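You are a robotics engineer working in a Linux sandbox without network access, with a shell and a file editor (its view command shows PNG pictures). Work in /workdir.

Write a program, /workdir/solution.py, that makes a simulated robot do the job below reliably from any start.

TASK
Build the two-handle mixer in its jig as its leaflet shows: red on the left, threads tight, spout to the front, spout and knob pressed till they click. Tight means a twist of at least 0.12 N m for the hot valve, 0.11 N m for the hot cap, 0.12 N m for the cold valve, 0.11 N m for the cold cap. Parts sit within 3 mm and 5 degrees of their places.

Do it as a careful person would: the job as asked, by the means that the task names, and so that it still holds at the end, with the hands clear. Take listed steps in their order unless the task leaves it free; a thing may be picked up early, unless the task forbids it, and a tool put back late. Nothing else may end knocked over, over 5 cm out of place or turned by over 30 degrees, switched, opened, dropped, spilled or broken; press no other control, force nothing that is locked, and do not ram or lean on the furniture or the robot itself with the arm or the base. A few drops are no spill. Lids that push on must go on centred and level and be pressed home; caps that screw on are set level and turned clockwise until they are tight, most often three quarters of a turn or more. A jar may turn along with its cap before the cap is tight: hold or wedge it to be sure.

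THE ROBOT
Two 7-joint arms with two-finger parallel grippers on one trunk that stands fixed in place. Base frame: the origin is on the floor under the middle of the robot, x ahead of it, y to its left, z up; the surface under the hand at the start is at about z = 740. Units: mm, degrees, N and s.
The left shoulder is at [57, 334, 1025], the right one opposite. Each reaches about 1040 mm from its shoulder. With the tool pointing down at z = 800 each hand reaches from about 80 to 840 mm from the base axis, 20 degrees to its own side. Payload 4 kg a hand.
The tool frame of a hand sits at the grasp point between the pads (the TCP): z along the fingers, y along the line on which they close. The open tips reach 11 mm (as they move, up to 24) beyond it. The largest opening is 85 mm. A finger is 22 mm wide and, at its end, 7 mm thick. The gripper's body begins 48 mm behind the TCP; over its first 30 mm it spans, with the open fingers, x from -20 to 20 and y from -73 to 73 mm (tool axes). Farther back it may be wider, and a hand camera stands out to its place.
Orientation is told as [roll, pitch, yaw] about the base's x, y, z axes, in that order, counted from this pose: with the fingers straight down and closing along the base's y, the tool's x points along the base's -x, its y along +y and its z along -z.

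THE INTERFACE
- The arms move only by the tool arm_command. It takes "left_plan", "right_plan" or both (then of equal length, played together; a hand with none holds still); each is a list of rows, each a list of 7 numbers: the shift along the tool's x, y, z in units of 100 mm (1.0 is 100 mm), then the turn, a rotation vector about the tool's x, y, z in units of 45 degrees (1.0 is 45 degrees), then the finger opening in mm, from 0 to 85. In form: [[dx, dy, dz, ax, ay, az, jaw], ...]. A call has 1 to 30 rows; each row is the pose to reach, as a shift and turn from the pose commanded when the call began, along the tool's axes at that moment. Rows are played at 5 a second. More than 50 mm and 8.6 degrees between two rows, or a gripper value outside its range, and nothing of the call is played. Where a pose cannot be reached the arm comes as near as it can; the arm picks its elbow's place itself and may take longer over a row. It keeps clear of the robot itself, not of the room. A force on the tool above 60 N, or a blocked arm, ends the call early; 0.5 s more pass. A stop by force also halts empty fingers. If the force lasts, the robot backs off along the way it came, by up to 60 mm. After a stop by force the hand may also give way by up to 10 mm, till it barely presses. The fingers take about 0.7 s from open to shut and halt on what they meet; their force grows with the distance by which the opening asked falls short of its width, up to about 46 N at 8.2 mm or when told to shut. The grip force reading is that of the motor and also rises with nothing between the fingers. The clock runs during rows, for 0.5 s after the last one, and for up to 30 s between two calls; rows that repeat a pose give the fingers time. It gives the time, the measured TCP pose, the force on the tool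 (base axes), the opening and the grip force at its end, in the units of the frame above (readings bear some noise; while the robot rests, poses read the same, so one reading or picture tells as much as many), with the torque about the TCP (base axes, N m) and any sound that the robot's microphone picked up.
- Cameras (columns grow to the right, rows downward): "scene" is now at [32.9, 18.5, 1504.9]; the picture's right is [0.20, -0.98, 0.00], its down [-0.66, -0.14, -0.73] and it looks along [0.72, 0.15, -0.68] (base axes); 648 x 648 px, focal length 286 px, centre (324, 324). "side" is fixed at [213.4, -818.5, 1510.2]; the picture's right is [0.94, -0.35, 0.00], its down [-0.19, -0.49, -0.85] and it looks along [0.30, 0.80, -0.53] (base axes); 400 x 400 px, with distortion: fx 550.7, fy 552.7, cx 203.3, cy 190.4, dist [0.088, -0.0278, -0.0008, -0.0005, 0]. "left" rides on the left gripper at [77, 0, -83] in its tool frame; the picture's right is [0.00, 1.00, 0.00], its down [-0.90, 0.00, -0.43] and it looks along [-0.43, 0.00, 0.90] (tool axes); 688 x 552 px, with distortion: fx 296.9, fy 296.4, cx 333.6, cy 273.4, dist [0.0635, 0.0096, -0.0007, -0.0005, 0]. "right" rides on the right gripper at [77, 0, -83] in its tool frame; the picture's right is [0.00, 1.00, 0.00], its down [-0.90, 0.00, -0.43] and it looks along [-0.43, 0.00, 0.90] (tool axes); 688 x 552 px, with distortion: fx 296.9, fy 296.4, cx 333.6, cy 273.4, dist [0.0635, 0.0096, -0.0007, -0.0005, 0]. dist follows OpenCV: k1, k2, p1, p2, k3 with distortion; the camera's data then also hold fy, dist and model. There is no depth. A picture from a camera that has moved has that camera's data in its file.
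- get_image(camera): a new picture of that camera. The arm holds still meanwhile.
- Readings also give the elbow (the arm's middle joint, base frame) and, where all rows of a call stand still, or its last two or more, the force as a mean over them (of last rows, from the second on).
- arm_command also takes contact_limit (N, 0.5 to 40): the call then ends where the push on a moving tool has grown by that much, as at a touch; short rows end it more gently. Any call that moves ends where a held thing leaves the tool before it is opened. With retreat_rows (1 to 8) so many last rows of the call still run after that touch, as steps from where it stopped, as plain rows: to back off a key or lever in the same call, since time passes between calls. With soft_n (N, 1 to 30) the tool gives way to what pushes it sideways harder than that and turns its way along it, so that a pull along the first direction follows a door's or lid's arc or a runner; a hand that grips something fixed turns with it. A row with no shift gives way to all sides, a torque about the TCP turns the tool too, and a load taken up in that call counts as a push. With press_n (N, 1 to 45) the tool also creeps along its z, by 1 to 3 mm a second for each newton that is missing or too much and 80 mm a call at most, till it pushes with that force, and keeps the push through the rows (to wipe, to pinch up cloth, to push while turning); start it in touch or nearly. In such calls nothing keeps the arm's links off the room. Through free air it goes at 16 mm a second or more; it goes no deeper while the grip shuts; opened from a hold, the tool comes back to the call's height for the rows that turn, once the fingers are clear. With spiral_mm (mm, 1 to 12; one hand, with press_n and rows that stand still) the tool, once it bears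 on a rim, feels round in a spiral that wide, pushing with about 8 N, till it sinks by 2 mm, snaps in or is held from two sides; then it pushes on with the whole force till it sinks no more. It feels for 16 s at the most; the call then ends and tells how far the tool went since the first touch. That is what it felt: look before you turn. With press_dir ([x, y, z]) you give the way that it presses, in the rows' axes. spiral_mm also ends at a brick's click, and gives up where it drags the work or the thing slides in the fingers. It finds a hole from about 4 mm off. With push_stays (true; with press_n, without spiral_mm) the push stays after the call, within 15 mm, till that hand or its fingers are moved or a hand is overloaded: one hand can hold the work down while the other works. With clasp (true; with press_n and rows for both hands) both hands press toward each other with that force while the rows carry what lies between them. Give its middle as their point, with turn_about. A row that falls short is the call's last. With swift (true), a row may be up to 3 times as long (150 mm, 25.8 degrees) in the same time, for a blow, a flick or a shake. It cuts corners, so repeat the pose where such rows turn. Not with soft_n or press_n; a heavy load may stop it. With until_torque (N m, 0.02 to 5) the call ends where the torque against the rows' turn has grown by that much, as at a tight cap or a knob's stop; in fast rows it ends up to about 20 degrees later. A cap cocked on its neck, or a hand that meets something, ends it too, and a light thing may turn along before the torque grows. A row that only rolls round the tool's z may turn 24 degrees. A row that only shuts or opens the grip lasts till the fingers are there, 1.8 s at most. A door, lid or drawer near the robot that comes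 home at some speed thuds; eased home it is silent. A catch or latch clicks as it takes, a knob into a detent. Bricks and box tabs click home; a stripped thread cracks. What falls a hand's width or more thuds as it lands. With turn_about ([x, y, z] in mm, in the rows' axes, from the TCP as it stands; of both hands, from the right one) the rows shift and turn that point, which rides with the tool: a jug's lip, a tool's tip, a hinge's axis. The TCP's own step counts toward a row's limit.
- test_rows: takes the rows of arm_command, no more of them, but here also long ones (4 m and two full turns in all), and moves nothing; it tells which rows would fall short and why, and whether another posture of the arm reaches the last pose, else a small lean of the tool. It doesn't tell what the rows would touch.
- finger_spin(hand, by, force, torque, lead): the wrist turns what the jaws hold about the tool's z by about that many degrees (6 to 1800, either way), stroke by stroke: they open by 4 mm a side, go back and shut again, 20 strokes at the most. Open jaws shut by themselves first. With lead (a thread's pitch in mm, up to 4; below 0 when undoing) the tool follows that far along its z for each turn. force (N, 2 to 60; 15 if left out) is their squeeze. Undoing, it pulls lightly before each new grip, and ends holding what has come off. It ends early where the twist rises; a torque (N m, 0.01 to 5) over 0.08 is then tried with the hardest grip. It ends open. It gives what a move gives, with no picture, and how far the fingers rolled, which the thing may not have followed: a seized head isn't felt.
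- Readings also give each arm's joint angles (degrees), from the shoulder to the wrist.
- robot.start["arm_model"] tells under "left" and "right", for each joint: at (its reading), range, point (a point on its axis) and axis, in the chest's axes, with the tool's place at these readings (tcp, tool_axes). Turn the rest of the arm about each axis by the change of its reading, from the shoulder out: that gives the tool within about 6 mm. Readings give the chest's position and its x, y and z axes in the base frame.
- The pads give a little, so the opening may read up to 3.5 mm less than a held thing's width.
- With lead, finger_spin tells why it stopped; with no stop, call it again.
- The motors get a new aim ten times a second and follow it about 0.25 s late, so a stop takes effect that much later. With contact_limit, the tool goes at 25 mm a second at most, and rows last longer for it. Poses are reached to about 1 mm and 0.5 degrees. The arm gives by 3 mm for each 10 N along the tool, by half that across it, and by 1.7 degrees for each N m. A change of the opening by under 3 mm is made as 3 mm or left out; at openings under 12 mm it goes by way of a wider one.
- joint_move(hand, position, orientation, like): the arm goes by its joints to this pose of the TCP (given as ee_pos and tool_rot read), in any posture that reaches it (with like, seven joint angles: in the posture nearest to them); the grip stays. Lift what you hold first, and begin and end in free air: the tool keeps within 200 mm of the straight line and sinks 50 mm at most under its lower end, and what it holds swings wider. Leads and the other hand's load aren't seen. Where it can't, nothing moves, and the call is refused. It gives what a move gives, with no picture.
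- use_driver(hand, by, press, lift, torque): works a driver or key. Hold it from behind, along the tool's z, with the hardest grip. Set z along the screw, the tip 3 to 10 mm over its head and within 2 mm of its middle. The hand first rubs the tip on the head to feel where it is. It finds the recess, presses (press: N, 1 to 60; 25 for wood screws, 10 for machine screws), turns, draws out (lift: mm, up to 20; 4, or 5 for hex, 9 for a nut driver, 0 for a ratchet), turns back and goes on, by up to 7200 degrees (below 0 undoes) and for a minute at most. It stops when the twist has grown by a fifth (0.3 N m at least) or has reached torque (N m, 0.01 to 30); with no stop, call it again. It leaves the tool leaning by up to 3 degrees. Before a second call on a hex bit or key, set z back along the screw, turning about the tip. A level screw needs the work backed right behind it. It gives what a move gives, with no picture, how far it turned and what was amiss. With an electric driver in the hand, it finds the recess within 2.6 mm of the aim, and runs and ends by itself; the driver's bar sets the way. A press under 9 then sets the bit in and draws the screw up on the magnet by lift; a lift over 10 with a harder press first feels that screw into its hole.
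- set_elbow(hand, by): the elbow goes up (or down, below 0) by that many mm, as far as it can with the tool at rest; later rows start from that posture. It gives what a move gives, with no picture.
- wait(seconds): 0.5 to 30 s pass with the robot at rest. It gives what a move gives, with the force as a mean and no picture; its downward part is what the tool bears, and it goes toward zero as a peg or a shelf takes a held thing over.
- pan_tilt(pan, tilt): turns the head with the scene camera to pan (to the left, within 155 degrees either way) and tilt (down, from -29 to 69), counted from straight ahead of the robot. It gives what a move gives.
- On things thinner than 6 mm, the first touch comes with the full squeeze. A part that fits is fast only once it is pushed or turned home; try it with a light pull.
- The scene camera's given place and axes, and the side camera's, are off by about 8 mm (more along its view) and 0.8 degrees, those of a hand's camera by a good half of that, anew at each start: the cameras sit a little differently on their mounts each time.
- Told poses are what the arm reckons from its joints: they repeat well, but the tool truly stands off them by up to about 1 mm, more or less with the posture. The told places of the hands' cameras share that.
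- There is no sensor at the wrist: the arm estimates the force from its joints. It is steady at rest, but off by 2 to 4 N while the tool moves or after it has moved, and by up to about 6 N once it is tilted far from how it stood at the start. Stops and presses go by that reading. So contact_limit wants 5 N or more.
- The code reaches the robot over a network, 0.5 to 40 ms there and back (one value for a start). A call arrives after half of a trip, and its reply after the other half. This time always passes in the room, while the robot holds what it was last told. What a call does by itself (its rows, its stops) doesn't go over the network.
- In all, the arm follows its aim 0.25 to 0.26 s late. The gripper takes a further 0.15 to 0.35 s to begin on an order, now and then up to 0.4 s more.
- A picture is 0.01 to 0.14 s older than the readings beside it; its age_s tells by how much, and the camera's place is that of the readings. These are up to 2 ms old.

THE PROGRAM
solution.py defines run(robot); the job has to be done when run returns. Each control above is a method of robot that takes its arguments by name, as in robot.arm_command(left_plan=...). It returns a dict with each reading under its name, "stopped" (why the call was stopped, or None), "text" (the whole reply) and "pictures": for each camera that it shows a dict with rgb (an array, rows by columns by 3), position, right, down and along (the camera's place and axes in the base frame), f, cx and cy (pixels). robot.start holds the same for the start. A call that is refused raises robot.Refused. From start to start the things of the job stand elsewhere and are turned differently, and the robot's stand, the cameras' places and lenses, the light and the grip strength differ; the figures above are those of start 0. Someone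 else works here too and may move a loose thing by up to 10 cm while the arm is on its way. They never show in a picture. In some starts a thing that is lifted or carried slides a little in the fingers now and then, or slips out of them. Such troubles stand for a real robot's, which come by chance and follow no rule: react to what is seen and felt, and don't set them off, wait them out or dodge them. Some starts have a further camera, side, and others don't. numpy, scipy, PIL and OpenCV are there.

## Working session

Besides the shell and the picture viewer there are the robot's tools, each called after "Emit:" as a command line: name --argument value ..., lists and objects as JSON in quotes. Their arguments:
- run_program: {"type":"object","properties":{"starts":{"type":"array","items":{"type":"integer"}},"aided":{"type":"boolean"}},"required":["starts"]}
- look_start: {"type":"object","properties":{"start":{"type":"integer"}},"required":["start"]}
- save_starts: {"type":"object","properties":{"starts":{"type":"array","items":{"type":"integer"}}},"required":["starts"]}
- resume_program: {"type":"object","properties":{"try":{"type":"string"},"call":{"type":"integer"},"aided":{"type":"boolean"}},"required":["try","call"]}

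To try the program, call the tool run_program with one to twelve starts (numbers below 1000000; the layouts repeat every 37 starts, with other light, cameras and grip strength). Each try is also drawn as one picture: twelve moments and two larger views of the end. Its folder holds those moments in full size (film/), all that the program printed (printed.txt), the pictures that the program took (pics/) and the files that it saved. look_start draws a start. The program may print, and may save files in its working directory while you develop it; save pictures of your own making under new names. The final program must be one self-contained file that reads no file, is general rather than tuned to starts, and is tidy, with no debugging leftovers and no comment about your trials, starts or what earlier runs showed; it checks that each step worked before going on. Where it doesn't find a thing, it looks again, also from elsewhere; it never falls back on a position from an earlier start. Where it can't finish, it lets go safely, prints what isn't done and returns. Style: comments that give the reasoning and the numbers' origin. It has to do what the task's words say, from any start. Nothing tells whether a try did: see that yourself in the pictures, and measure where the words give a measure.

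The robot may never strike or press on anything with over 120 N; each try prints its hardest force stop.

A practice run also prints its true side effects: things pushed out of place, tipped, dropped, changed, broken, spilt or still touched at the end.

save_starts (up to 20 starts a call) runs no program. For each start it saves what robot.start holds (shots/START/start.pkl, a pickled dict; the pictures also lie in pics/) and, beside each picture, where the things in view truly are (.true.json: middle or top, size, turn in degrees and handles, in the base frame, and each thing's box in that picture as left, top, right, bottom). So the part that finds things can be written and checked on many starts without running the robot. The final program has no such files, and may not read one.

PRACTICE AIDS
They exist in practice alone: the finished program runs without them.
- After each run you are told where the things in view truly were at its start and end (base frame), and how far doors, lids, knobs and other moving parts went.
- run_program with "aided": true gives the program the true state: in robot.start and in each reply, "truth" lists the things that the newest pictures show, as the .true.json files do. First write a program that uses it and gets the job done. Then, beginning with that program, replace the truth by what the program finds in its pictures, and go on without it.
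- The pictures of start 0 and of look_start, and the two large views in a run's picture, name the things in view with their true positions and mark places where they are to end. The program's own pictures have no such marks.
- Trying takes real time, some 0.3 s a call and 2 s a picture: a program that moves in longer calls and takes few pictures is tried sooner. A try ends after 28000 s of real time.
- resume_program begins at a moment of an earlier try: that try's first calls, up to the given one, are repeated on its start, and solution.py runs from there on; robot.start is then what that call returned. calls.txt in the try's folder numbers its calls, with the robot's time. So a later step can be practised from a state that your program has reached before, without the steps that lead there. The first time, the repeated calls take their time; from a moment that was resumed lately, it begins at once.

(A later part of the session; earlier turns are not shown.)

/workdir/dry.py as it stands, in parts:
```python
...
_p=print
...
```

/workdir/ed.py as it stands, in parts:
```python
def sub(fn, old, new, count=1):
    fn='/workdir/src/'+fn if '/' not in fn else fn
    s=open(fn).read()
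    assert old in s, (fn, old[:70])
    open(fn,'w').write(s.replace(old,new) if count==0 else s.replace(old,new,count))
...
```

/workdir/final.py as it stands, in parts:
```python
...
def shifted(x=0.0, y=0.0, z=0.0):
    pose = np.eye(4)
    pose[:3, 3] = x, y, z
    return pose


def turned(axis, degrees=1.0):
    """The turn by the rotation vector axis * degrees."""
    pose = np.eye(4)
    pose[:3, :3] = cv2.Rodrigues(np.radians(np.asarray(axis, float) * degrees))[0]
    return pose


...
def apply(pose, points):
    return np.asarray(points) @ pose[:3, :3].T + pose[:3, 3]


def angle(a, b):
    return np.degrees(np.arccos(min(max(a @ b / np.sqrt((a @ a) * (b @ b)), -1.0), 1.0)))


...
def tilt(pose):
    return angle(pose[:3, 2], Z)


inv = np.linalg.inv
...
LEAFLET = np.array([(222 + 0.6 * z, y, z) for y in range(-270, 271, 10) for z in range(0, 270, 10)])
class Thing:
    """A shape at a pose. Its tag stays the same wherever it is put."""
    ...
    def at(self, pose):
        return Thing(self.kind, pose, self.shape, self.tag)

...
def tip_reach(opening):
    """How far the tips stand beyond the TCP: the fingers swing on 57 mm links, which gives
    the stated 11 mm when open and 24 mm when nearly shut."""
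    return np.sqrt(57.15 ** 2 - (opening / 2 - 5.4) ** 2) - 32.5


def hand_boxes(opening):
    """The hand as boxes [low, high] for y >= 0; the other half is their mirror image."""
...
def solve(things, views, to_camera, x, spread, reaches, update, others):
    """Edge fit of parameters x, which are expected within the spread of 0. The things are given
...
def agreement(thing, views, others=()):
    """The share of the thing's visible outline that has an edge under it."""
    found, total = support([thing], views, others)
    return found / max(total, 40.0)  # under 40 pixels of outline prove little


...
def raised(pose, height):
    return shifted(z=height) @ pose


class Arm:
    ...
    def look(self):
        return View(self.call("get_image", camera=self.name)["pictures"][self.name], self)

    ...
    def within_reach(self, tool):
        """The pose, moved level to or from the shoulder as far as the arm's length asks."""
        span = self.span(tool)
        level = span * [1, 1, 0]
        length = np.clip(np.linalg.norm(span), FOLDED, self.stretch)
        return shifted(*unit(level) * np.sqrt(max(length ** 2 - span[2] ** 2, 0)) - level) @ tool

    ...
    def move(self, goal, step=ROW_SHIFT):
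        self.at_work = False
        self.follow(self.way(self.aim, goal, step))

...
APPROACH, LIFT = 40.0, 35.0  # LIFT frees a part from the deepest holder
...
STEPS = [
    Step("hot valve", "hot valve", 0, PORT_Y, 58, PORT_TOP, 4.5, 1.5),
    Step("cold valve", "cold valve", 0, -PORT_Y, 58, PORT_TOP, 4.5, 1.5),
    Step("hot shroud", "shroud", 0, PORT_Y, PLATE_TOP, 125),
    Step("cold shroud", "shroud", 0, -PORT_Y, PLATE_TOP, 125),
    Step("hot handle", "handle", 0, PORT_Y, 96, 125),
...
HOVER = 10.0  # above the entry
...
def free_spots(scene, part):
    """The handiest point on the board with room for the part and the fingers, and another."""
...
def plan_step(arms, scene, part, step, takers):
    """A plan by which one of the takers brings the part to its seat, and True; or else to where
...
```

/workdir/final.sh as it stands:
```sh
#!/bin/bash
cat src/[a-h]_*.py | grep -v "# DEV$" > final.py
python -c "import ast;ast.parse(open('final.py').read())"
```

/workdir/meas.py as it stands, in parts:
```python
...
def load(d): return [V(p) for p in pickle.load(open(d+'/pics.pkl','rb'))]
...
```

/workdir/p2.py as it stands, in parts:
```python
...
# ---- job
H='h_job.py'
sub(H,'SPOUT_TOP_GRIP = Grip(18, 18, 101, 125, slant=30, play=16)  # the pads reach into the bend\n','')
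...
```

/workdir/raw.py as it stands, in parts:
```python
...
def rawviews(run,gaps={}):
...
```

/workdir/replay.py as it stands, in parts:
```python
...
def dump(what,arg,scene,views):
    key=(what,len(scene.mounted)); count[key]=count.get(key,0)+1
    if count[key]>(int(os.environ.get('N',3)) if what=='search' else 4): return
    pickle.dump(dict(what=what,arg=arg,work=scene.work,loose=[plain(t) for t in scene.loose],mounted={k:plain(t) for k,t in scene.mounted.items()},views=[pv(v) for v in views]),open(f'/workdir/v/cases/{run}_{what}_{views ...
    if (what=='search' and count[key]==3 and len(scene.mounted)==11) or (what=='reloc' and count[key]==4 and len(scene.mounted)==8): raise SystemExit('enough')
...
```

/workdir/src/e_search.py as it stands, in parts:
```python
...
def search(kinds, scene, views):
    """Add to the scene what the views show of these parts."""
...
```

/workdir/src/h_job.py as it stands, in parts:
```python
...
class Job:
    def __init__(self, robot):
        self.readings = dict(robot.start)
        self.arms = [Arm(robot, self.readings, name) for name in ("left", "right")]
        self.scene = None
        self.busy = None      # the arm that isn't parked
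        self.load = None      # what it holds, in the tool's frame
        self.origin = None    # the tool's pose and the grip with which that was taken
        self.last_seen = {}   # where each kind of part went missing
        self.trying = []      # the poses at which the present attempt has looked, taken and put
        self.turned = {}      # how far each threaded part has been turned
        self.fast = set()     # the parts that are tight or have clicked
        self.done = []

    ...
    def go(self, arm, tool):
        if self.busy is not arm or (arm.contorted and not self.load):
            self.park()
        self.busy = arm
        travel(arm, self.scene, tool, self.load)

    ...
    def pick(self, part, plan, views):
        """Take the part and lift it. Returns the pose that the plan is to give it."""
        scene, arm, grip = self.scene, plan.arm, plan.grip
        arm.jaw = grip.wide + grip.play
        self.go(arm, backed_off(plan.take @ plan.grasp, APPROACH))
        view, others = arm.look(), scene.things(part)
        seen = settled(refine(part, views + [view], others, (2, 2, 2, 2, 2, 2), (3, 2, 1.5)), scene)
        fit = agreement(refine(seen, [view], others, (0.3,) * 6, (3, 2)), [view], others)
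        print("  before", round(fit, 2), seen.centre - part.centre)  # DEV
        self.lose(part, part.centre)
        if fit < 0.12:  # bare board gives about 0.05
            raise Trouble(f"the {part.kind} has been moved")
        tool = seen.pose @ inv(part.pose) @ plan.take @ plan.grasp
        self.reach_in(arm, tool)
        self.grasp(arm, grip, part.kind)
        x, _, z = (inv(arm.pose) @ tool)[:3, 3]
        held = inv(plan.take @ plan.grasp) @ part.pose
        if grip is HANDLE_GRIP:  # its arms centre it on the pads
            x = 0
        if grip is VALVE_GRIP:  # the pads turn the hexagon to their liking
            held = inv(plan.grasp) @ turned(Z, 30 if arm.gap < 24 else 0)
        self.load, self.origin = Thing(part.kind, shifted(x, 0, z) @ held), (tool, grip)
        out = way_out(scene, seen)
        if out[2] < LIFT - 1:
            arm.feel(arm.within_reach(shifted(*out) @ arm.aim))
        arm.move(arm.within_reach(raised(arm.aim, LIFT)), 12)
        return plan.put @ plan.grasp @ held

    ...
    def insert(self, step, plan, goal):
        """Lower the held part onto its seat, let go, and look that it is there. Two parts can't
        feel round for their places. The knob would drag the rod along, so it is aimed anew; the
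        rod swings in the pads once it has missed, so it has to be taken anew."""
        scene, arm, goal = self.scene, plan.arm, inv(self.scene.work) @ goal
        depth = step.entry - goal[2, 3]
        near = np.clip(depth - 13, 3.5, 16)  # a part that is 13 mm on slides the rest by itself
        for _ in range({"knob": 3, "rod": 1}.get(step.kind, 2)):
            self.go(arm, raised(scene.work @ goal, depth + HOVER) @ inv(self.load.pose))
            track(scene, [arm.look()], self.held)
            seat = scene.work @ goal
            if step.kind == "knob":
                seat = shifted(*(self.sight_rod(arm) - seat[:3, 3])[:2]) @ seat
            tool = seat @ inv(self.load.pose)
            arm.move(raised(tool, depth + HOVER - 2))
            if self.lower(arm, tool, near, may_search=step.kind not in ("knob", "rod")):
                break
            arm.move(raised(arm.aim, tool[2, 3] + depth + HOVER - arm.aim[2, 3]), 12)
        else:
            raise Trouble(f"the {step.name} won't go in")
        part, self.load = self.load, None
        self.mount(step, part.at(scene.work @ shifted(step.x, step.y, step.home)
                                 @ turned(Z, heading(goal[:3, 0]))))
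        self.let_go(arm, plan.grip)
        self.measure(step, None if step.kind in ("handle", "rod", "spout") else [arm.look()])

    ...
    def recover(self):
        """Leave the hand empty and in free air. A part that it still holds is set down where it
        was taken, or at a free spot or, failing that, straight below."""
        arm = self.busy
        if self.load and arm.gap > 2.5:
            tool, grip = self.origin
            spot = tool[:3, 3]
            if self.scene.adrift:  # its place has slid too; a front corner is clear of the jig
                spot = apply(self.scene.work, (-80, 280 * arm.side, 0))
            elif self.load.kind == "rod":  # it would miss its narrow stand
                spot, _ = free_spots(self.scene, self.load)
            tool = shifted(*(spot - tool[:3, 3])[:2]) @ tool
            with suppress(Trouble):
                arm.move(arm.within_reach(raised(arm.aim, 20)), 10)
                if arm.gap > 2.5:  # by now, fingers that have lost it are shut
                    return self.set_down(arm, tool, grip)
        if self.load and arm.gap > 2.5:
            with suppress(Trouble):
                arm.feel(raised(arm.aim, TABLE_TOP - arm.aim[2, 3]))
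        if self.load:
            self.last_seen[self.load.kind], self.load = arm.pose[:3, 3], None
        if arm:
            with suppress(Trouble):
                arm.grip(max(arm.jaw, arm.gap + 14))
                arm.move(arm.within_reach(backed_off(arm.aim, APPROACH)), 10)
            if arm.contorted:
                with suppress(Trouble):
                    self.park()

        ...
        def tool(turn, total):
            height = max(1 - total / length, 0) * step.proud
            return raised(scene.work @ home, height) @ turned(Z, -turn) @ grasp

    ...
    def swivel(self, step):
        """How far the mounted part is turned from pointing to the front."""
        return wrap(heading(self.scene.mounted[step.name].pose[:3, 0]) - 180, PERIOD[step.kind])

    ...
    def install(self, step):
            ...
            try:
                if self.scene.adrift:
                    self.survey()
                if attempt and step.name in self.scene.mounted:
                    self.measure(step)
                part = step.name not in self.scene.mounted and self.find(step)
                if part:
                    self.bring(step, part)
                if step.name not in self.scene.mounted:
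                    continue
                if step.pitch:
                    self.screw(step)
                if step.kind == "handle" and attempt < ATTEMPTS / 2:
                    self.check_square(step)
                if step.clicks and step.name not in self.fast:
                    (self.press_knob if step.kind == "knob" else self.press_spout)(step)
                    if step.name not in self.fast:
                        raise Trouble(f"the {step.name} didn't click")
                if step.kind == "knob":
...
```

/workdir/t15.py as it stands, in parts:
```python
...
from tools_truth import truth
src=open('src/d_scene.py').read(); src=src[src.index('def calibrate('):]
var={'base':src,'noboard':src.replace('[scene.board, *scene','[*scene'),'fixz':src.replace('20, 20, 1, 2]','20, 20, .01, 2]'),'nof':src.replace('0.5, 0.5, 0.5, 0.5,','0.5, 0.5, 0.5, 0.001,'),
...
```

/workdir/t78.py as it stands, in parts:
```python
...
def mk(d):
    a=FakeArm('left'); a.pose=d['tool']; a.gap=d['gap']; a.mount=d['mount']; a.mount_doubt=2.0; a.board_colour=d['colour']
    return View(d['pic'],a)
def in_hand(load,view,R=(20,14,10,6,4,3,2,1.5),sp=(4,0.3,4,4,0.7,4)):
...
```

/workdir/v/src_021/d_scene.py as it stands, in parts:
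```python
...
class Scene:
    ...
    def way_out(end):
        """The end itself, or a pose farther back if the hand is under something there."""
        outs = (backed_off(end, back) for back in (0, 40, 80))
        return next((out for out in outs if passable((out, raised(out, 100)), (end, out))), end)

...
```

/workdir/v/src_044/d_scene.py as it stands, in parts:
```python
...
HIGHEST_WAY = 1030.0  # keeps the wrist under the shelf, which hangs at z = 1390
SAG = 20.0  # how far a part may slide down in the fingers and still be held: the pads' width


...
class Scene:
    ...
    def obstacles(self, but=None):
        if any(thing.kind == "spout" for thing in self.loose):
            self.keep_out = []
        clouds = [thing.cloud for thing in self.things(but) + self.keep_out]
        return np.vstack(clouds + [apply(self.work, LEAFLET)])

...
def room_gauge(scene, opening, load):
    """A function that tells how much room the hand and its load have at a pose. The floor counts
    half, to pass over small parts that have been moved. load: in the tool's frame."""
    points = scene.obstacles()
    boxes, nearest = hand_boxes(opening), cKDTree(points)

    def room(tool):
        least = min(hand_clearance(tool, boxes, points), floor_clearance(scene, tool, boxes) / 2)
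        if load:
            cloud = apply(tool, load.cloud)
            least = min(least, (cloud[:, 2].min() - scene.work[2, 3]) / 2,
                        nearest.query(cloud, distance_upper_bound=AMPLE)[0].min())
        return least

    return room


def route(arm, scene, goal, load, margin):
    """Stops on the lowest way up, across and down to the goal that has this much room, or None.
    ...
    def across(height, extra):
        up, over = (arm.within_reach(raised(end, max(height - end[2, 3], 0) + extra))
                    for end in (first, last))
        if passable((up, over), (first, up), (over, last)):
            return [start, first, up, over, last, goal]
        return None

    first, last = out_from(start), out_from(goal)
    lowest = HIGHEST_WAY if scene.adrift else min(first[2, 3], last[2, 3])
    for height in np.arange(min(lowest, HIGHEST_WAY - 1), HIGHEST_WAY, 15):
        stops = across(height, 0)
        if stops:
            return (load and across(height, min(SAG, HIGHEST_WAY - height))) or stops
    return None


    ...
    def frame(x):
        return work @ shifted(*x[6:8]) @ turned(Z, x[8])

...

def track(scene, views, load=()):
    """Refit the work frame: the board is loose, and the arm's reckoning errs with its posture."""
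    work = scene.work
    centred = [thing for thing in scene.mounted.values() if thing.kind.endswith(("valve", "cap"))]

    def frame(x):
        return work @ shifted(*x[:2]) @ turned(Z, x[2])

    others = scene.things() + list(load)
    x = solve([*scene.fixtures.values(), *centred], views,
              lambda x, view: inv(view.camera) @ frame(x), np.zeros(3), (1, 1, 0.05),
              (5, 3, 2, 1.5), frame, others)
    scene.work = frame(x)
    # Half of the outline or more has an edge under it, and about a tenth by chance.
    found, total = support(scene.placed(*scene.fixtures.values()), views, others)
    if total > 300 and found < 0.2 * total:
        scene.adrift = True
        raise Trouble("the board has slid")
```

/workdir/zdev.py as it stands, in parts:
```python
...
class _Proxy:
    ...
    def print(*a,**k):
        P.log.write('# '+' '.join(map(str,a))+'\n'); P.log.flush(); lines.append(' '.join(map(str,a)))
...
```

```bash
cd /workdir && cat > /tmp/p.py <<'EOF'
from ed import sub
sub('d_scene.py','''SAG = 20.0  # how far a part may slide down in the fingers and still be held: the pads' width
''','''# How far a part may slide down in the fingers and still be held: by the pads' width, and the
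# spout till its bend catches on a finger.
SAG, SPOUT_SAG = 20.0, 35.0
''')
sub('d_scene.py','''        up, over = (arm.within_reach(raised(end, max(height - end[2, 3], 0) + extra))
                    for end in (first, last))
''','''        levels = (min(max(height, end[2, 3]) + extra, HIGHEST_WAY) for end in (first, last))
        up, over = (arm.within_reach(raised(end, max(level - end[2, 3], 0)))
                    for end, level in zip((first, last), levels))
''')
sub('d_scene.py','''        if stops:
            return (load and across(height, min(SAG, HIGHEST_WAY - height))) or stops
''','''        if stops:
            return (load and across(height, SPOUT_SAG if load.kind == "spout" else SAG)) or stops
''')
sub('d_scene.py','''def track(scene, views, load=()):''','''def in_hand(load, view):
    """The load where the picture shows it, in the tool's frame: it may have slid down between the
    pads and swung about them. Where little of it shows, several fits look alike, so each
    millimetre that a fit moves its foot counts against it. A slide of up to 12 mm is within the
    fit's doubt, and is left to the sense of touch."""
    pads = view.tool @ shifted(z=tip_reach(view.opening) - 8)
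    held, to_view = view.tool @ load.pose, inv(view.camera)
    down, fits = -view.tool[2, :3] * [1, 0, 1], []

    def pose(x):
        slid = shifted(*x[:3]) @ turned((x[3], swung + x[4], 0)) @ shifted(*sag * down)
        return pads @ slid @ inv(pads) @ held @ turned(Z, x[5])

    def moved(fit):
        return np.linalg.norm((fit.pose - held)[:3, 3])

    for sag, swung in itertools.product(np.arange(0, SPOUT_SAG + 6, 5), (-10, 0, 10)):
        x = solve([load.at(np.eye(4))], [view], lambda x, view: to_view @ pose(x), np.zeros(6),
                  (4, 0.3, 4, 0.7, 4, 4), (20, 14, 10, 6, 4, 3, 2, 1.5), pose, ())
        fits.append(load.at(pose(x)))
    best = max(fits, key=lambda fit: agreement(fit, [view]) - 0.004 * moved(fit))
    print("  in hand", round(agreement(best, [view]), 2), (best.pose - held)[:3, 3], round(angle(best.pose[:3, 2], held[:3, 2])))  # DEV
    return load.at(inv(view.tool) @ best.pose) if moved(best) > 12 else load


def track(scene, views, load=()):''')
sub('h_job.py','''            self.go(arm, raised(scene.work @ goal, depth + HOVER) @ inv(self.load.pose))
            track(scene, [arm.look()], self.held)
''','''            over = raised(scene.work @ goal, depth + HOVER) @ inv(self.load.pose)
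            if step.kind == "spout":  # a look from where its foot is clear even if it has slid
                self.go(arm, raised(over, np.clip(HIGHEST_WAY - over[2, 3], 0, SPOUT_SAG)))
                self.load = in_hand(self.load, arm.look())
                arm.move(raised(scene.work @ goal, depth + HOVER) @ inv(self.load.pose), 15)
            else:
                self.go(arm, over)
            track(scene, [arm.look()], self.held)
''')
EOF
PYTHONPATH=$PYTHONPATH:/workdir python /tmp/p.py 2>&1 || (cp /tmp/p.py p_tmp.py && python p_tmp.py; rm p_tmp.py); cat dev.py | head -30
cat > t83.py <<'EOF'
from raw import *
D=pickle.load(open('v/inhand.pkl','rb'))
import t78
for d in D:
    v=t78.mk(d); load=Thing('spout',d['held']); print(d['run'],d['short'],'z',round(d['tool'][2,3]),'lean',round(angle(d['tool'][:3,2],-Z)),end=' ')
    r=in_hand(load,v); 
    if r is not load: print('   ADOPTED')
EOF
python t83.py
```

```text
import pickle,glob,json,sys,time
for f in sorted(glob.glob('/workdir/src/[a-h]_*.py')): exec(compile(open(f).read(),f,'exec'))
np.set_printoptions(precision=2,suppress=True,linewidth=170,legacy='1.25')
def tape(run):
    f=open(f'/workdir/runs/{run}/tape.pkl','rb'); T=pickle.load(f)
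    if isinstance(T,tuple):
        T=[T]
        while f.peek(1): T.append(pickle.load(f))
    for n,k,r in T:
        for p in r['pictures'].values(): p['rgb']=cv2.imdecode(p['rgb'],1)
    return T
def tapeviews(run):
    T=tape(run); readings=dict(T[0][2]); arms={n:Arm(None,readings,n) for n in('left','right')}; V=[]; truth=[]
    for i,(n,k,r) in enumerate(T):
        readings.update(r)
        if n in('get_image','dev') and k['camera'] in arms:
            v=View(r['pictures'][k['camera']],arms[k['camera']]); v.n=i; v.truth=r.get('truth'); V.append(v)
    return T,arms,V
def overlay(v,things,sc=3,half=None,others=(),centre=None,col=(0,255,0)):
    c=v.project(things[0].centre if centre is None else centre)
    if half is None: half=int(things[0].shape.radius*297/np.linalg.norm(things[0].centre-v.camera[:3,3])*1.15)+6
    if sc>20: sc=sc/(2*half)
    M=np.array([[-sc,0,sc*(c[0]+half)],[0,-sc,sc*(c[1]+half)]]); n=int(round(2*half*sc))
    im=cv2.warpAffine(v.rgb,M,(n,n),flags=cv2.INTER_CUBIC)
    for t in things:
        P,uv,nr,L=v.outline(t,[o for o in others if o.tag is not t.tag])
        for q in uv@M[:,:2].T+M[:,2]: cv2.circle(im,(int(q[0]*16),int(q[1]*16)),10,col,-1,cv2.LINE_AA,4)
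    return im
def full(v,things=(),col=(0,255,0)):
    im=v.rgb.copy()
036_start25 -2.2 z 949 lean 40   in hand 0.72 [-0.74 -0.38 -4.12] 0
036_start26 -2.6 z 952 lean 40   in hand 0.76 [ 2.75  3.07 -2.42] 2
036_start27 0.9 z 947 lean 70   in hand 0.4 [-12.32 -10.39  -2.59] 12
   ADOPTED
036_start29 -2.4 z 952 lean 40   in hand 0.71 [ 4.61  4.04 -2.07] 3
036_start30 -2.8 z 963 lean 10   in hand 0.45 [0.28 0.21 1.21] 0
036_start31 -1.1 z 949 lean 30   in hand 0.69 [-0.03  2.34 -0.93] 1
036_start33 3.0 z 951 lean 40   in hand 0.76 [ 1.15  1.32 -8.99] 2
038_start15 -1.4 z 952 lean 40   in hand 0.72 [ 0.46  0.47 -1.39] 1
038_start21 -2.3 z 950 lean 29   in hand 0.54 [  8.17  14.29 -23.64] 5
   ADOPTED
038_start21 -2.3 z 950 lean 50   in hand 0.27 [ -6.92  -9.25 -13.02] 3
   ADOPTED
038_start3 -2.1 z 950 lean 40   in hand 0.75 [-1.04 -1.18 -2.8 ] 0
038_start34 -2.7 z 951 lean 40   in hand 0.73 [-0.66 -0.59  0.09] 0
038_start35 22.0 z 959 lean 10   in hand 0.51 [ 2.85 -0.08 -0.14] 2
038_start36 -2.9 z 950 lean 40   in hand 0.79 [-1.35 -1.66 -2.52] 0
038_start6 -2.1 z 948 lean 30   in hand 0.67 [-0.37 -0.4  -1.49] 1
038_start66 -1.2 z 951 lean 40   in hand 0.7 [-1.94 -1.8  -2.15] 0
038_start70 -2.0 z 952 lean 40   in hand 0.61 [-0.75 -0.57 -2.86] 0
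041_start111 -2.1 z 950 lean 30   in hand 0.7 [-0.64 -1.08 -0.82] 0
041_start113 -1.6 z 960 lean 10   in hand 0.52 [-2.04 -1.16  2.86] 1
041_start118 -1.9 z 952 lean 40   in hand 0.7 [-0.05  0.46 -0.96] 0
041_start124 -1.2 z 952 lean 40   in hand 0.81 [-1.48 -1.1  -2.59] 0
041_start125 -1.9 z 951 lean 40   in hand 0.74 [-0.51 -0.28 -0.62] 0
041_start128 -1.9 z 951 lean 40   in hand 0.68 [-0.8  -0.58 -2.03] 1
041_start132 -1.5 z 950 lean 40   in hand 0.6 [-0.48 -0.98 -1.74] 0
041_start143 -1.1 z 951 lean 40   in hand 0.75 [-0.4  -0.29 -1.95] 0
043_start200 -1.2 z 952 lean 40   in hand 0.78 [ 2.93  3.88 -2.5 ] 2
043_start205 -2.0 z 950 lean 40   in hand 0.72 [-0.73 -0.69 -2.56] 0
043_start209 -2.2 z 950 lean 40   in hand 0.8 [ 2.36  1.49 -3.36] 1
043_start215 -2.1 z 960 lean 10   in hand 0.49 [-5.33  1.22 -6.33] 3
043_start226 -1.8 z 951 lean 40   in hand 0.73 [-0.45  0.09 -2.31] 0
043_start232 -2.3 z 950 lean 30   in hand 0.72 [-0.3   0.9   1.76] 1
043_start235 -0.8 z 952 lean 40   in hand 0.78 [-0.32 -0.2  -4.31] 0
043_start239 -2.0 z 951 lean 40   in hand 0.7 [ 0.45  0.99 -2.12] 1
043_start246 3.3 z 948 lean 40   in hand 0.73 [ 2.51  1.55 -9.44] 2
045_start1998 99 z 949 lean 31   in hand 0.63 [ -4.04 -10.8  -32.43] 9
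   ADOPTED
045_start1998 99 z 948 lean 30   in hand 0.62 [ -3.88  -9.8  -31.58] 9
   ADOPTED
```

```bash
cd /workdir && grep -n "SPOUT_STAND\|ROD_STAND" src/*.py; cat > p_tmp.py <<'EOF'
from ed import sub
sub('d_scene.py','''    pads and swung about them. Where little of it shows, several fits look alike, so each
    millimetre that a fit moves its foot counts against it. A slide of up to 12 mm is within the
    fit's doubt, and is left to the sense of touch."""''','''    pads and swung about them. Where little of it shows, several fits look alike, so each
    millimetre that a fit moves its foot counts against it. A true fit has an edge under more than
    half of its outline; a slide of up to 12 mm is within its doubt, and is left to the touch."""''')
sub('d_scene.py','''    return load.at(inv(view.tool) @ best.pose) if moved(best) > 12 else load
''','''    sure = moved(best) > 12 and agreement(best, [view]) > 0.5
    return load.at(inv(view.tool) @ best.pose) if sure else load
''')
sub('h_job.py','''        depth = step.entry - goal[2, 3]
''','''        depth, taken = step.entry - goal[2, 3], self.load
''')
sub('h_job.py','in_hand(self.load, arm.look())','in_hand(taken, arm.look())')
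sub('h_job.py',"self.origin = None    # the tool's pose and the grip with which that was taken","self.origin = None    # the pose from which that was taken, and the grip")
sub('h_job.py','''        self.load, self.origin = Thing(part.kind, shifted(x, 0, z) @ held), (tool, grip)
''','''        self.load = Thing(part.kind, shifted(x, 0, z) @ held)
        self.origin = tool @ self.load.pose, grip
''')
sub('h_job.py','''            tool, grip = self.origin
            spot = tool[:3, 3]
            if self.scene.adrift:  # its place has slid too; a front corner is clear of the jig
                spot = apply(self.scene.work, (-80, 280 * arm.side, 0))
            elif self.load.kind == "rod":  # it would miss its narrow stand
                spot, _ = free_spots(self.scene, self.load)
            tool = shifted(*(spot - tool[:3, 3])[:2]) @ tool
''','''            scene, (pose, grip) = self.scene, self.origin
            spot = middle = apply(pose, self.load.shape.centre)
            if scene.adrift:  # its place has slid too; a front corner is clear of the jig
                spot = apply(scene.work, (-80, 280 * arm.side, 0))
            elif self.load.kind == "rod":  # it would miss its narrow stand
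                spot, _ = free_spots(scene, self.load)
            elif self.load.kind == "spout":  # likewise; it is to topple away from the jig
                spot = max(free_spots(scene, self.load), key=lambda spot: spot @ pose[:3, 0])
            tool = shifted(*(spot - middle)[:2]) @ pose @ inv(self.load.pose)
''')
sub('h_job.py','''            if step.name not in self.scene.mounted:
                self.done.remove(step.name)
''','''            if (step.name not in self.scene.mounted
                    or step.kind in ("handle", "spout") and abs(self.swivel(step)) > 5):
                self.done.remove(step.name)
''')
EOF
python p_tmp.py; rm p_tmp.py
cat > t79b.py <<'EOF'
from raw import *
V,scene=rawviews('045_start1998')
st=pickle.load(open('v/state2011.pkl','rb'))[2]; readings=dict(st); arms=[Arm(None,readings,n) for n in('left','right')]
for s in STEPS[:11]: scene.mounted[s.name]=Thing(s.kind,shifted(s.x,s.y,s.home))
vs=[V[n] for n in(537,539,541,543,545)]; track(scene,vs)
search(['spout'],scene,vs); sp=scene.loose[0]; print(apply(inv(scene.work),sp.centre),agreement(sp,vs))
c=apply(inv(scene.work),sp.cloud); print(c.min(0),c.max(0))
plan,direct=plan_step(arms,scene,sp,STEPS[-1],arms); arm=plan.arm
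tool=plan.take@plan.grasp; load=Thing('spout',inv(tool)@sp.pose); scene.loose=[]
print('way out',way_out(scene,sp))
arm.aim=raised(tool,LIFT); readings[arm.name+'_finger_gap']=17; arm.jaw=0
goal=raised(plan.put@plan.grasp,LIFT)
print([route(arm,scene,goal,l,m) is not None for l in(load,None) for m in(12,4)])
room=room_gauge(scene,17,load); print([round(room(raised(tool,b)),1) for b in range(0,260,20)])
pickle.dump((scene.work,sp.pose,tool,goal,arm.name),open('v/fallen.pkl','wb'))
EOF
python t79b.py
```

```text
src/a_base.py:246:ROD_STAND, SPOUT_STAND = (130.0, -150.0), (140.0, 140.0)
src/a_base.py:261:        "rod stand": tube(*ROD_STAND, 10, 3, 0, 24, WOOD),
src/a_base.py:262:        "spout stand": tube(*SPOUT_STAND, 17, 9.5, 0, 24, WOOD),
src/d_scene.py:39:        self.keep_out = [Thing("spout", work @ shifted(*SPOUT_STAND) @ turned(Z, turn))
src/e_search.py:25:STANDS = {"hot valve": (0, HOT_HOLDER), "cold valve": (0, COLD_HOLDER), "rod": (0, ROD_STAND),
src/e_search.py:26:          "spout": (3, SPOUT_STAND)}
[199.13 221.52  10.79] 0.5442704418509542
[152.18 131.75 -10.2 ] [274.45 294.84  32.23]
way out [22.5   0.   26.81]
[False, False, True, True]
[-5.1, 1.2, 1.2, 1.3, 0.3, 4.8, 15.0, 15.0, 15.0, 15.0, 15.0, 15.0, 15.0]
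```

```bash
cd /workdir && cat > p_tmp.py <<'EOF'
from ed import sub
sub('d_scene.py','''    half, to pass over small parts that have been moved. load: in the tool's frame."""
    points = scene.obstacles()
    boxes, nearest = hand_boxes(opening), cKDTree(points)
''','''    half, to pass over small parts that have been moved. load: in the tool's frame. It may have
    lain just beside the leaflet, so for the load only the leaflet's sure middle counts."""
    points = scene.obstacles()
    x, y, _ = apply(inv(scene.work), points).T
    sure = (x < LEAFLET[0, 0] - 1) | (np.abs(y) < 150)
    boxes, nearest = hand_boxes(opening), cKDTree(points[sure])
''')
EOF
python p_tmp.py; rm p_tmp.py; python t79b.py; python t83.py | grep -B1 ADOPT; cat dry.py | head -60
```

```text
[199.13 221.52  10.79] 0.5442704418509542
[152.18 131.75 -10.2 ] [274.45 294.84  32.23]
way out [22.5   0.   26.81]
[True, True, True, True]
[-5.1, 4.9, 14.9, 15.0, 15.0, 15.0, 15.0, 15.0, 15.0, 15.0, 15.0, 15.0, 15.0]
038_start21 -2.3 z 950 lean 29   in hand 0.54 [  8.17  14.29 -23.64] 5
   ADOPTED
--
045_start1998 99 z 949 lean 31   in hand 0.63 [ -4.04 -10.8  -32.43] 9
   ADOPTED
045_start1998 99 z 948 lean 30   in hand 0.62 [ -3.88  -9.8  -31.58] 9
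   ADOPTED
"""Dry run of the job's logic with an ideal robot and no vision."""
exec(open('dev.py').read())
from scipy.spatial.transform import Rotation as Rot
import traceback
T0=tape('020_start0')[0][2] if not glob.glob('v/start0.pkl') else pickle.load(open('v/start0.pkl','rb'))
T0=dict(T0,pictures={}); pickle.dump(T0,open('v/start0.pkl','wb'))
class Fake:
    class Refused(Exception): pass
    def __init__(s):
        s.start=dict(T0); r=dict(T0); s.pose={n:Arm(None,r,n).pose for n in('left','right')}; s.width=0; s.rows=0; s.tq=0; s.calls=0
    def arm_command(s,left_plan=None,right_plan=None,**o):
        h='left' if left_plan else 'right'; rows=np.array(left_plan or right_plan); s.rows+=len(rows); s.calls+=1
        assert len(rows)<=30
        P=[np.eye(4)]+[shifted(*r[:3]*100)@turned(r[3:6]*45) for r in rows]
        for a,b in zip(P,P[1:]):
            assert np.linalg.norm(a[:3,3]-b[:3,3])<50 and np.linalg.norm(rotation_vector(inv(a)@b))<8.6,'row too long'
        p=s.pose[h]=s.pose[h]@P[-1]
        if 'until_torque' in o: s.tq+=abs(sum(rotation_vector(inv(a)@b)[2] for a,b in zip(P,P[1:])))
        gap=max(rows[-1,6],s.width)+2*('until_torque' in o and s.tq>1080)
        if rows[-1,6]>s.width: s.width=0
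        return {f'{h}_ee_pos':p[:3,3],f'{h}_tool_rot':Rot.from_matrix((p@FINGERS_DOWN)[:3,:3]).as_euler('xyz',degrees=True),f'{h}_finger_gap':gap,
                f'{h}_elbow':[0,0,1440],f'{h}_joint angles':[0]*6+[-(1 if h=='left' else -1)*s.job.arms[h=='right'].roll(p)],'stopped':None,'text':'heard: snap' if 'press_n' in o else ''}
_NOMINAL=False
Arm.look=lambda s:None
Arm.unwind=lambda s:None
Arm.parked=True
Arm.contorted=False
track=lambda *a:None
refine=lambda t,*a,**k:t
agreement=lambda *a:1
relocate=lambda part,scene,views:part
def on_seat(s,step,views,heights):
    p=s.seated(step)
    if step.kind=='knob' and s.tips.get(len(s.done),0)<2 and 'knob' in s.fast:
        s.tips[len(s.done)]=2; p=p.at(s.scene.work@turned_about(ROD_PIVOT,unit(np.r_[np.random.randn(2),0]),2.5)@shifted(step.x,step.y,step.home))
    return p,0,1
Job.on_seat=on_seat; Job.sight_rod=lambda s,arm: apply(s.seated(ROD).pose,95*Z)
_g=Job.grasp
def grasp(s,arm,grip,name,jaw=0): arm.robot.width=grip.narrow; _g(arm,grip,name,jaw)
Job.grasp=grasp
_s=Job.screw
def screw(s,step): s.arms[0].robot.tq=0; _s(s,step)
Job.screw=screw
_sd=Job.set_down
def set_down(s,arm,tool,grip):
    part=s.load; _sd(s,arm,tool,grip); s.scene.loose.append(part.at(tool@part.pose))
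Job.set_down=set_down
_p=print
def dry(work,loose,verbose=False):
    global print
    R=Fake(); job=R.job=Job(R); job.tips={}; job.scene=Scene(work); job.scene.loose=list(loose); out=[]
    def print(*a):
        l=' '.join(map(str,a))
        if verbose or ': ' in l or 'False' in l or l.startswith('hold') or 'valve True' in l or 'knob True' in l: out.append(l)
    t0=time.time()
    try:
        for a in job.arms: a.move(a.parking); a.rest_posture=np.zeros(7)
        for st in STEPS: job.install(st)
        job.inspect(); job.park()
    except Exception as e: out.append(traceback.format_exc()[-700:] if not isinstance(e,Trouble) else str(e))
```

```bash
cd /workdir && sed -n 60,100p dry.py; cat > t84.py <<'EOF'
src=open('dry.py').read()
head,tail=src.split("_p=print\n",1)
exec(head)
calls=[0]
def in_hand(load,view):
    calls[0]+=1
    return load.at(shifted(0,0,0)@turned(Y,5)@shifted(8,0,25)@load.pose) if calls[0]%2 else load
_lw=Job.lower; fails={}
def lower(s,arm,tool,near,may_search=True):
    r=_lw(s,arm,tool,near,may_search); k=(id(s),s.load.kind)
    if s.load.kind in('spout','rod','ring') and near!=7 and fails.get(k,0)<(1 if s.load.kind=='rod' else 2):
        fails[k]=fails.get(k,0)+1; return False
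    if near==7: _p('set down',s.load.kind,apply(inv(s.scene.work)@tool,[s.load.pose[:3,3],s.load.centre]).round(0).tolist(),round(tilt(tool@s.load.pose)))
    return r
Job.lower=lower
exec("_p=print\n"+tail)
EOF
time python t84.py 0,5,9,20 2>&1 | cut -c1-700
```

```text
    except Exception as e: out.append(traceback.format_exc()[-700:] if not isinstance(e,Trouble) else str(e))
    print=_p
    return f'{len(job.done)} done, {R.calls} calls {R.rows} rows {time.time()-t0:.0f}s | '+' | '.join(out)
def layout(s):
    tr=alltruth([(0,0,{'truth':json.load(open(f))['things']}) for f in glob.glob(f'shots/{s}/pics/*.true.json')])
    board=[t for f in glob.glob(f'shots/{s}/pics/*.true.json') for t in json.load(open(f))['things'] if t['name']=='tap body'][0]
    work=shifted(board['centre'][0]-7,board['centre'][1],750); scene=Scene(work); loose=[]
    for t in tr:
        k=NAMES[t['name']]; sh=SHAPES[k]
        if k=='spout': p=work@shifted(*SPOUT_STAND)@turned(Z,90)@turned(Y,3)
        else:
            p=shifted(*t['centre'])@turned(Z,t['yaw'])@turned(Y,t['tilt'])@shifted(*-sh.centre)
            if t['tilt']>4 and k!='rod':
                P=[shifted(*t['centre'])@turned(Z,t['yaw']+a)@turned(Y,t['tilt'])@shifted(*-sh.centre) for a in (range(0,360,15) if t['tilt']<60 else (0,))]
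                p=max(P,key=lambda p:(apply(p,sh.cloud)[:,2]-scene.floor(apply(p,sh.cloud))).min())
            c=apply(p,sh.cloud); p=raised(p,max(-(c[:,2]-scene.floor(c)).min(),0))
        loose.append(Thing(k,p))
    want=[st.kind for st in STEPS]
    for t in loose: want.remove(t.kind)
    for i,k in enumerate(want): loose.append(Thing(k,work@shifted(60,-60*i-230,0) if k not in STANDS else work@shifted(*STANDS[k][1])))
    return work,loose
if __name__=='__main__':
    for s in map(int,sys.argv[1].split(',')): _p(s,dry(*layout(s),len(sys.argv)>2),flush=True)
Still running in the background as job /tmp/bash_jobs.1000/3cdfda6c57af (pid 7938).
```

```bash
cat /tmp/bash_jobs.1000/3cdfda6c57af/stdout | tail -20; nproc; top -bn1 | head -12
```

```text
    for s in map(int,sys.argv[1].split(',')): _p(s,dry(*layout(s),len(sys.argv)>2),flush=True)
set down rod [[-60.0, -240.0, 0.0], [-60.0, -240.0, 48.0]] 0
set down ring [[87.0, 308.0, 0.0], [87.0, 308.0, 8.0]] 0
set down spout [[80.0, -287.0, -0.0], [80.0, -240.0, 81.0]] 3
0 12 done, 573 calls 3870 rows 140s | plan hot valve True left 6.8 [538.  21. 761.] 90 lean 31 60 | plan cold valve True left 2.9 [585.  10. 784.] 0 lean 0 0 | rod: the rod won't go in | plan knob True left 3.5 [ 680. -110.  760.] 0 lean 20 20 | hold knob left 2.9 0.0 lean 5 | hold knob left 3.6 2.5 lean 8 | ring: the ring won't go in | spout: the spout won't go in | hold knob left 4.3 2.5 lean 6
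set down rod [[-40.0, 240.0, 0.0], [-40.0, 240.0, 48.0]] 0
set down knob [[-71.0, -65.0, 8.0], [-80.0, -60.0, 8.0]] 90
set down ring [[33.0, 339.0, 0.0], [33.0, 339.0, 8.0]] 0
set down spout [[-40.0, 213.0, 0.0], [-40.0, 260.0, 81.0]] 3
5 12 done, 645 calls 4213 rows 174s | plan hot valve True left 5.8 [582.  17. 761.] 90 lean 40 50 | plan cold valve True right 3.4 [635. -90. 784.] 0 lean 10 10 | rod: the rod won't go in | plan knob False right 4.5 [ 747.  -186.   757.5] 90 lean 0 0 | plan knob True right 6.2 [620.  -10.  757.5] 90 lean 50 40 | hold knob left 3.5 0.0 lean 15 | hold knob left 4.1 2.5 lean 18 | ring: the ring won't go in | spout: the spout won't go in
/workdir/src/c_arm.py:148: UserWarning: Gimbal lock detected. Setting third angle to zero since it is not possible to uniquely determine all angles.
  reply = self.call("arm_command", **{f"{self.name}_plan": rows}, **options)
set down rod [[-40.0, 240.0, 0.0], [-40.0, 240.0, 48.0]] 0
set down ring [[49.0, 335.0, 0.0], [49.0, 335.0, 8.0]] 0
set down spout [[-40.0, 213.0, -0.0], [-40.0, 260.0, 81.0]] 3
9 12 done, 594 calls 4049 rows 149s | plan hot valve True left 9.0 [588.   2. 761.] 90 lean 20 90 | plan cold valve True right 2.8 [ 585. -140.  784.] 0 lean 0 0 | rod: the rod won't go in | plan knob True right 5.9 [ 672.  -253.   757.5] 90 lean 50 40 | hold knob left 3.4 0.0 lean 10 | hold knob right 4.1 2.5 lean 17 | ring: the ring won't go in | spout: the spout won't go in | hold knob left 6.3 2.5 lean 8
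set down rod [[-40.0, 240.0, -0.0], [-40.0, 240.0, 47.0]] 0
set down ring [[79.0, 327.0, 0.0], [79.0, 327.0, 8.0]] 0
set down spout [[-40.0, 213.0, -0.0], [-40.0, 260.0, 81.0]] 3
20 12 done, 651 calls 4073 rows 157s | plan hot valve True left 6.3 [623.  88. 761.] 90 lean 10 80 | plan cold valve True right 3.1 [ 635. -140.  784.] 0 lean 5 5 | rod: the rod won't go in | plan knob True right 3.2 [ 730. -260.  760.] 0 lean 20 20 | hold knob right 3.9 0.0 lean 20 | hold knob right 4.3 2.5 lean 22 | ring: the ring won't go in | spout: the spout won't go in
2
top - 04:48:58 up 12:06,  0 users,  load average: 0.63, 0.90, 0.71
Tasks: 80 total, 1 running, 79 sleep, 0 d-sleep, 0 stopped, 0 zombie
%Cpu(s):  0.0 us,  2.4 sy,  0.0 ni, 90.5 id,  0.0 wa,  0.0 hi,  2.4 si,  4.8 st 
MiB Mem :   3984.7 total,   3553.9 free,    376.4 used,    299.0 buff/cache     
MiB Swap:      0.0 total,      0.0 free,      0.0 used.   3608.3 avail Mem 

  PID USER      PR  NI    VIRT    RES    SHR S  %CPU  %MEM     TIME+ COMMAND
    1 root      10 -10   66172  13892  10052 S   0.0   0.3   3:02.82 process_a+
    2 root      20   0       0      0      0 S   0.0   0.0   0:00.00 kthreadd
    3 root      20   0       0      0      0 S   0.0   0.0   0:00.00 pool_work+
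    4 root       0 -20       0      0      0 I   0.0   0.0   0:00.00 kworker/R+
    5 root       0 -20       0      0      0 I   0.0   0.0   0:00.00 kworker/R+
```

```bash
cd /workdir && ./final.sh && python unused.py; awk 'length>100' final.py | head; grep -n "DEV" final.py | head; cp final.py solution.py; cp final.py v/final_046.py; cp -r src v/src_046; md5sum solution.py
```

```text
3ac6decb60209b2a50c1c96ac23c6d9b  solution.py
```

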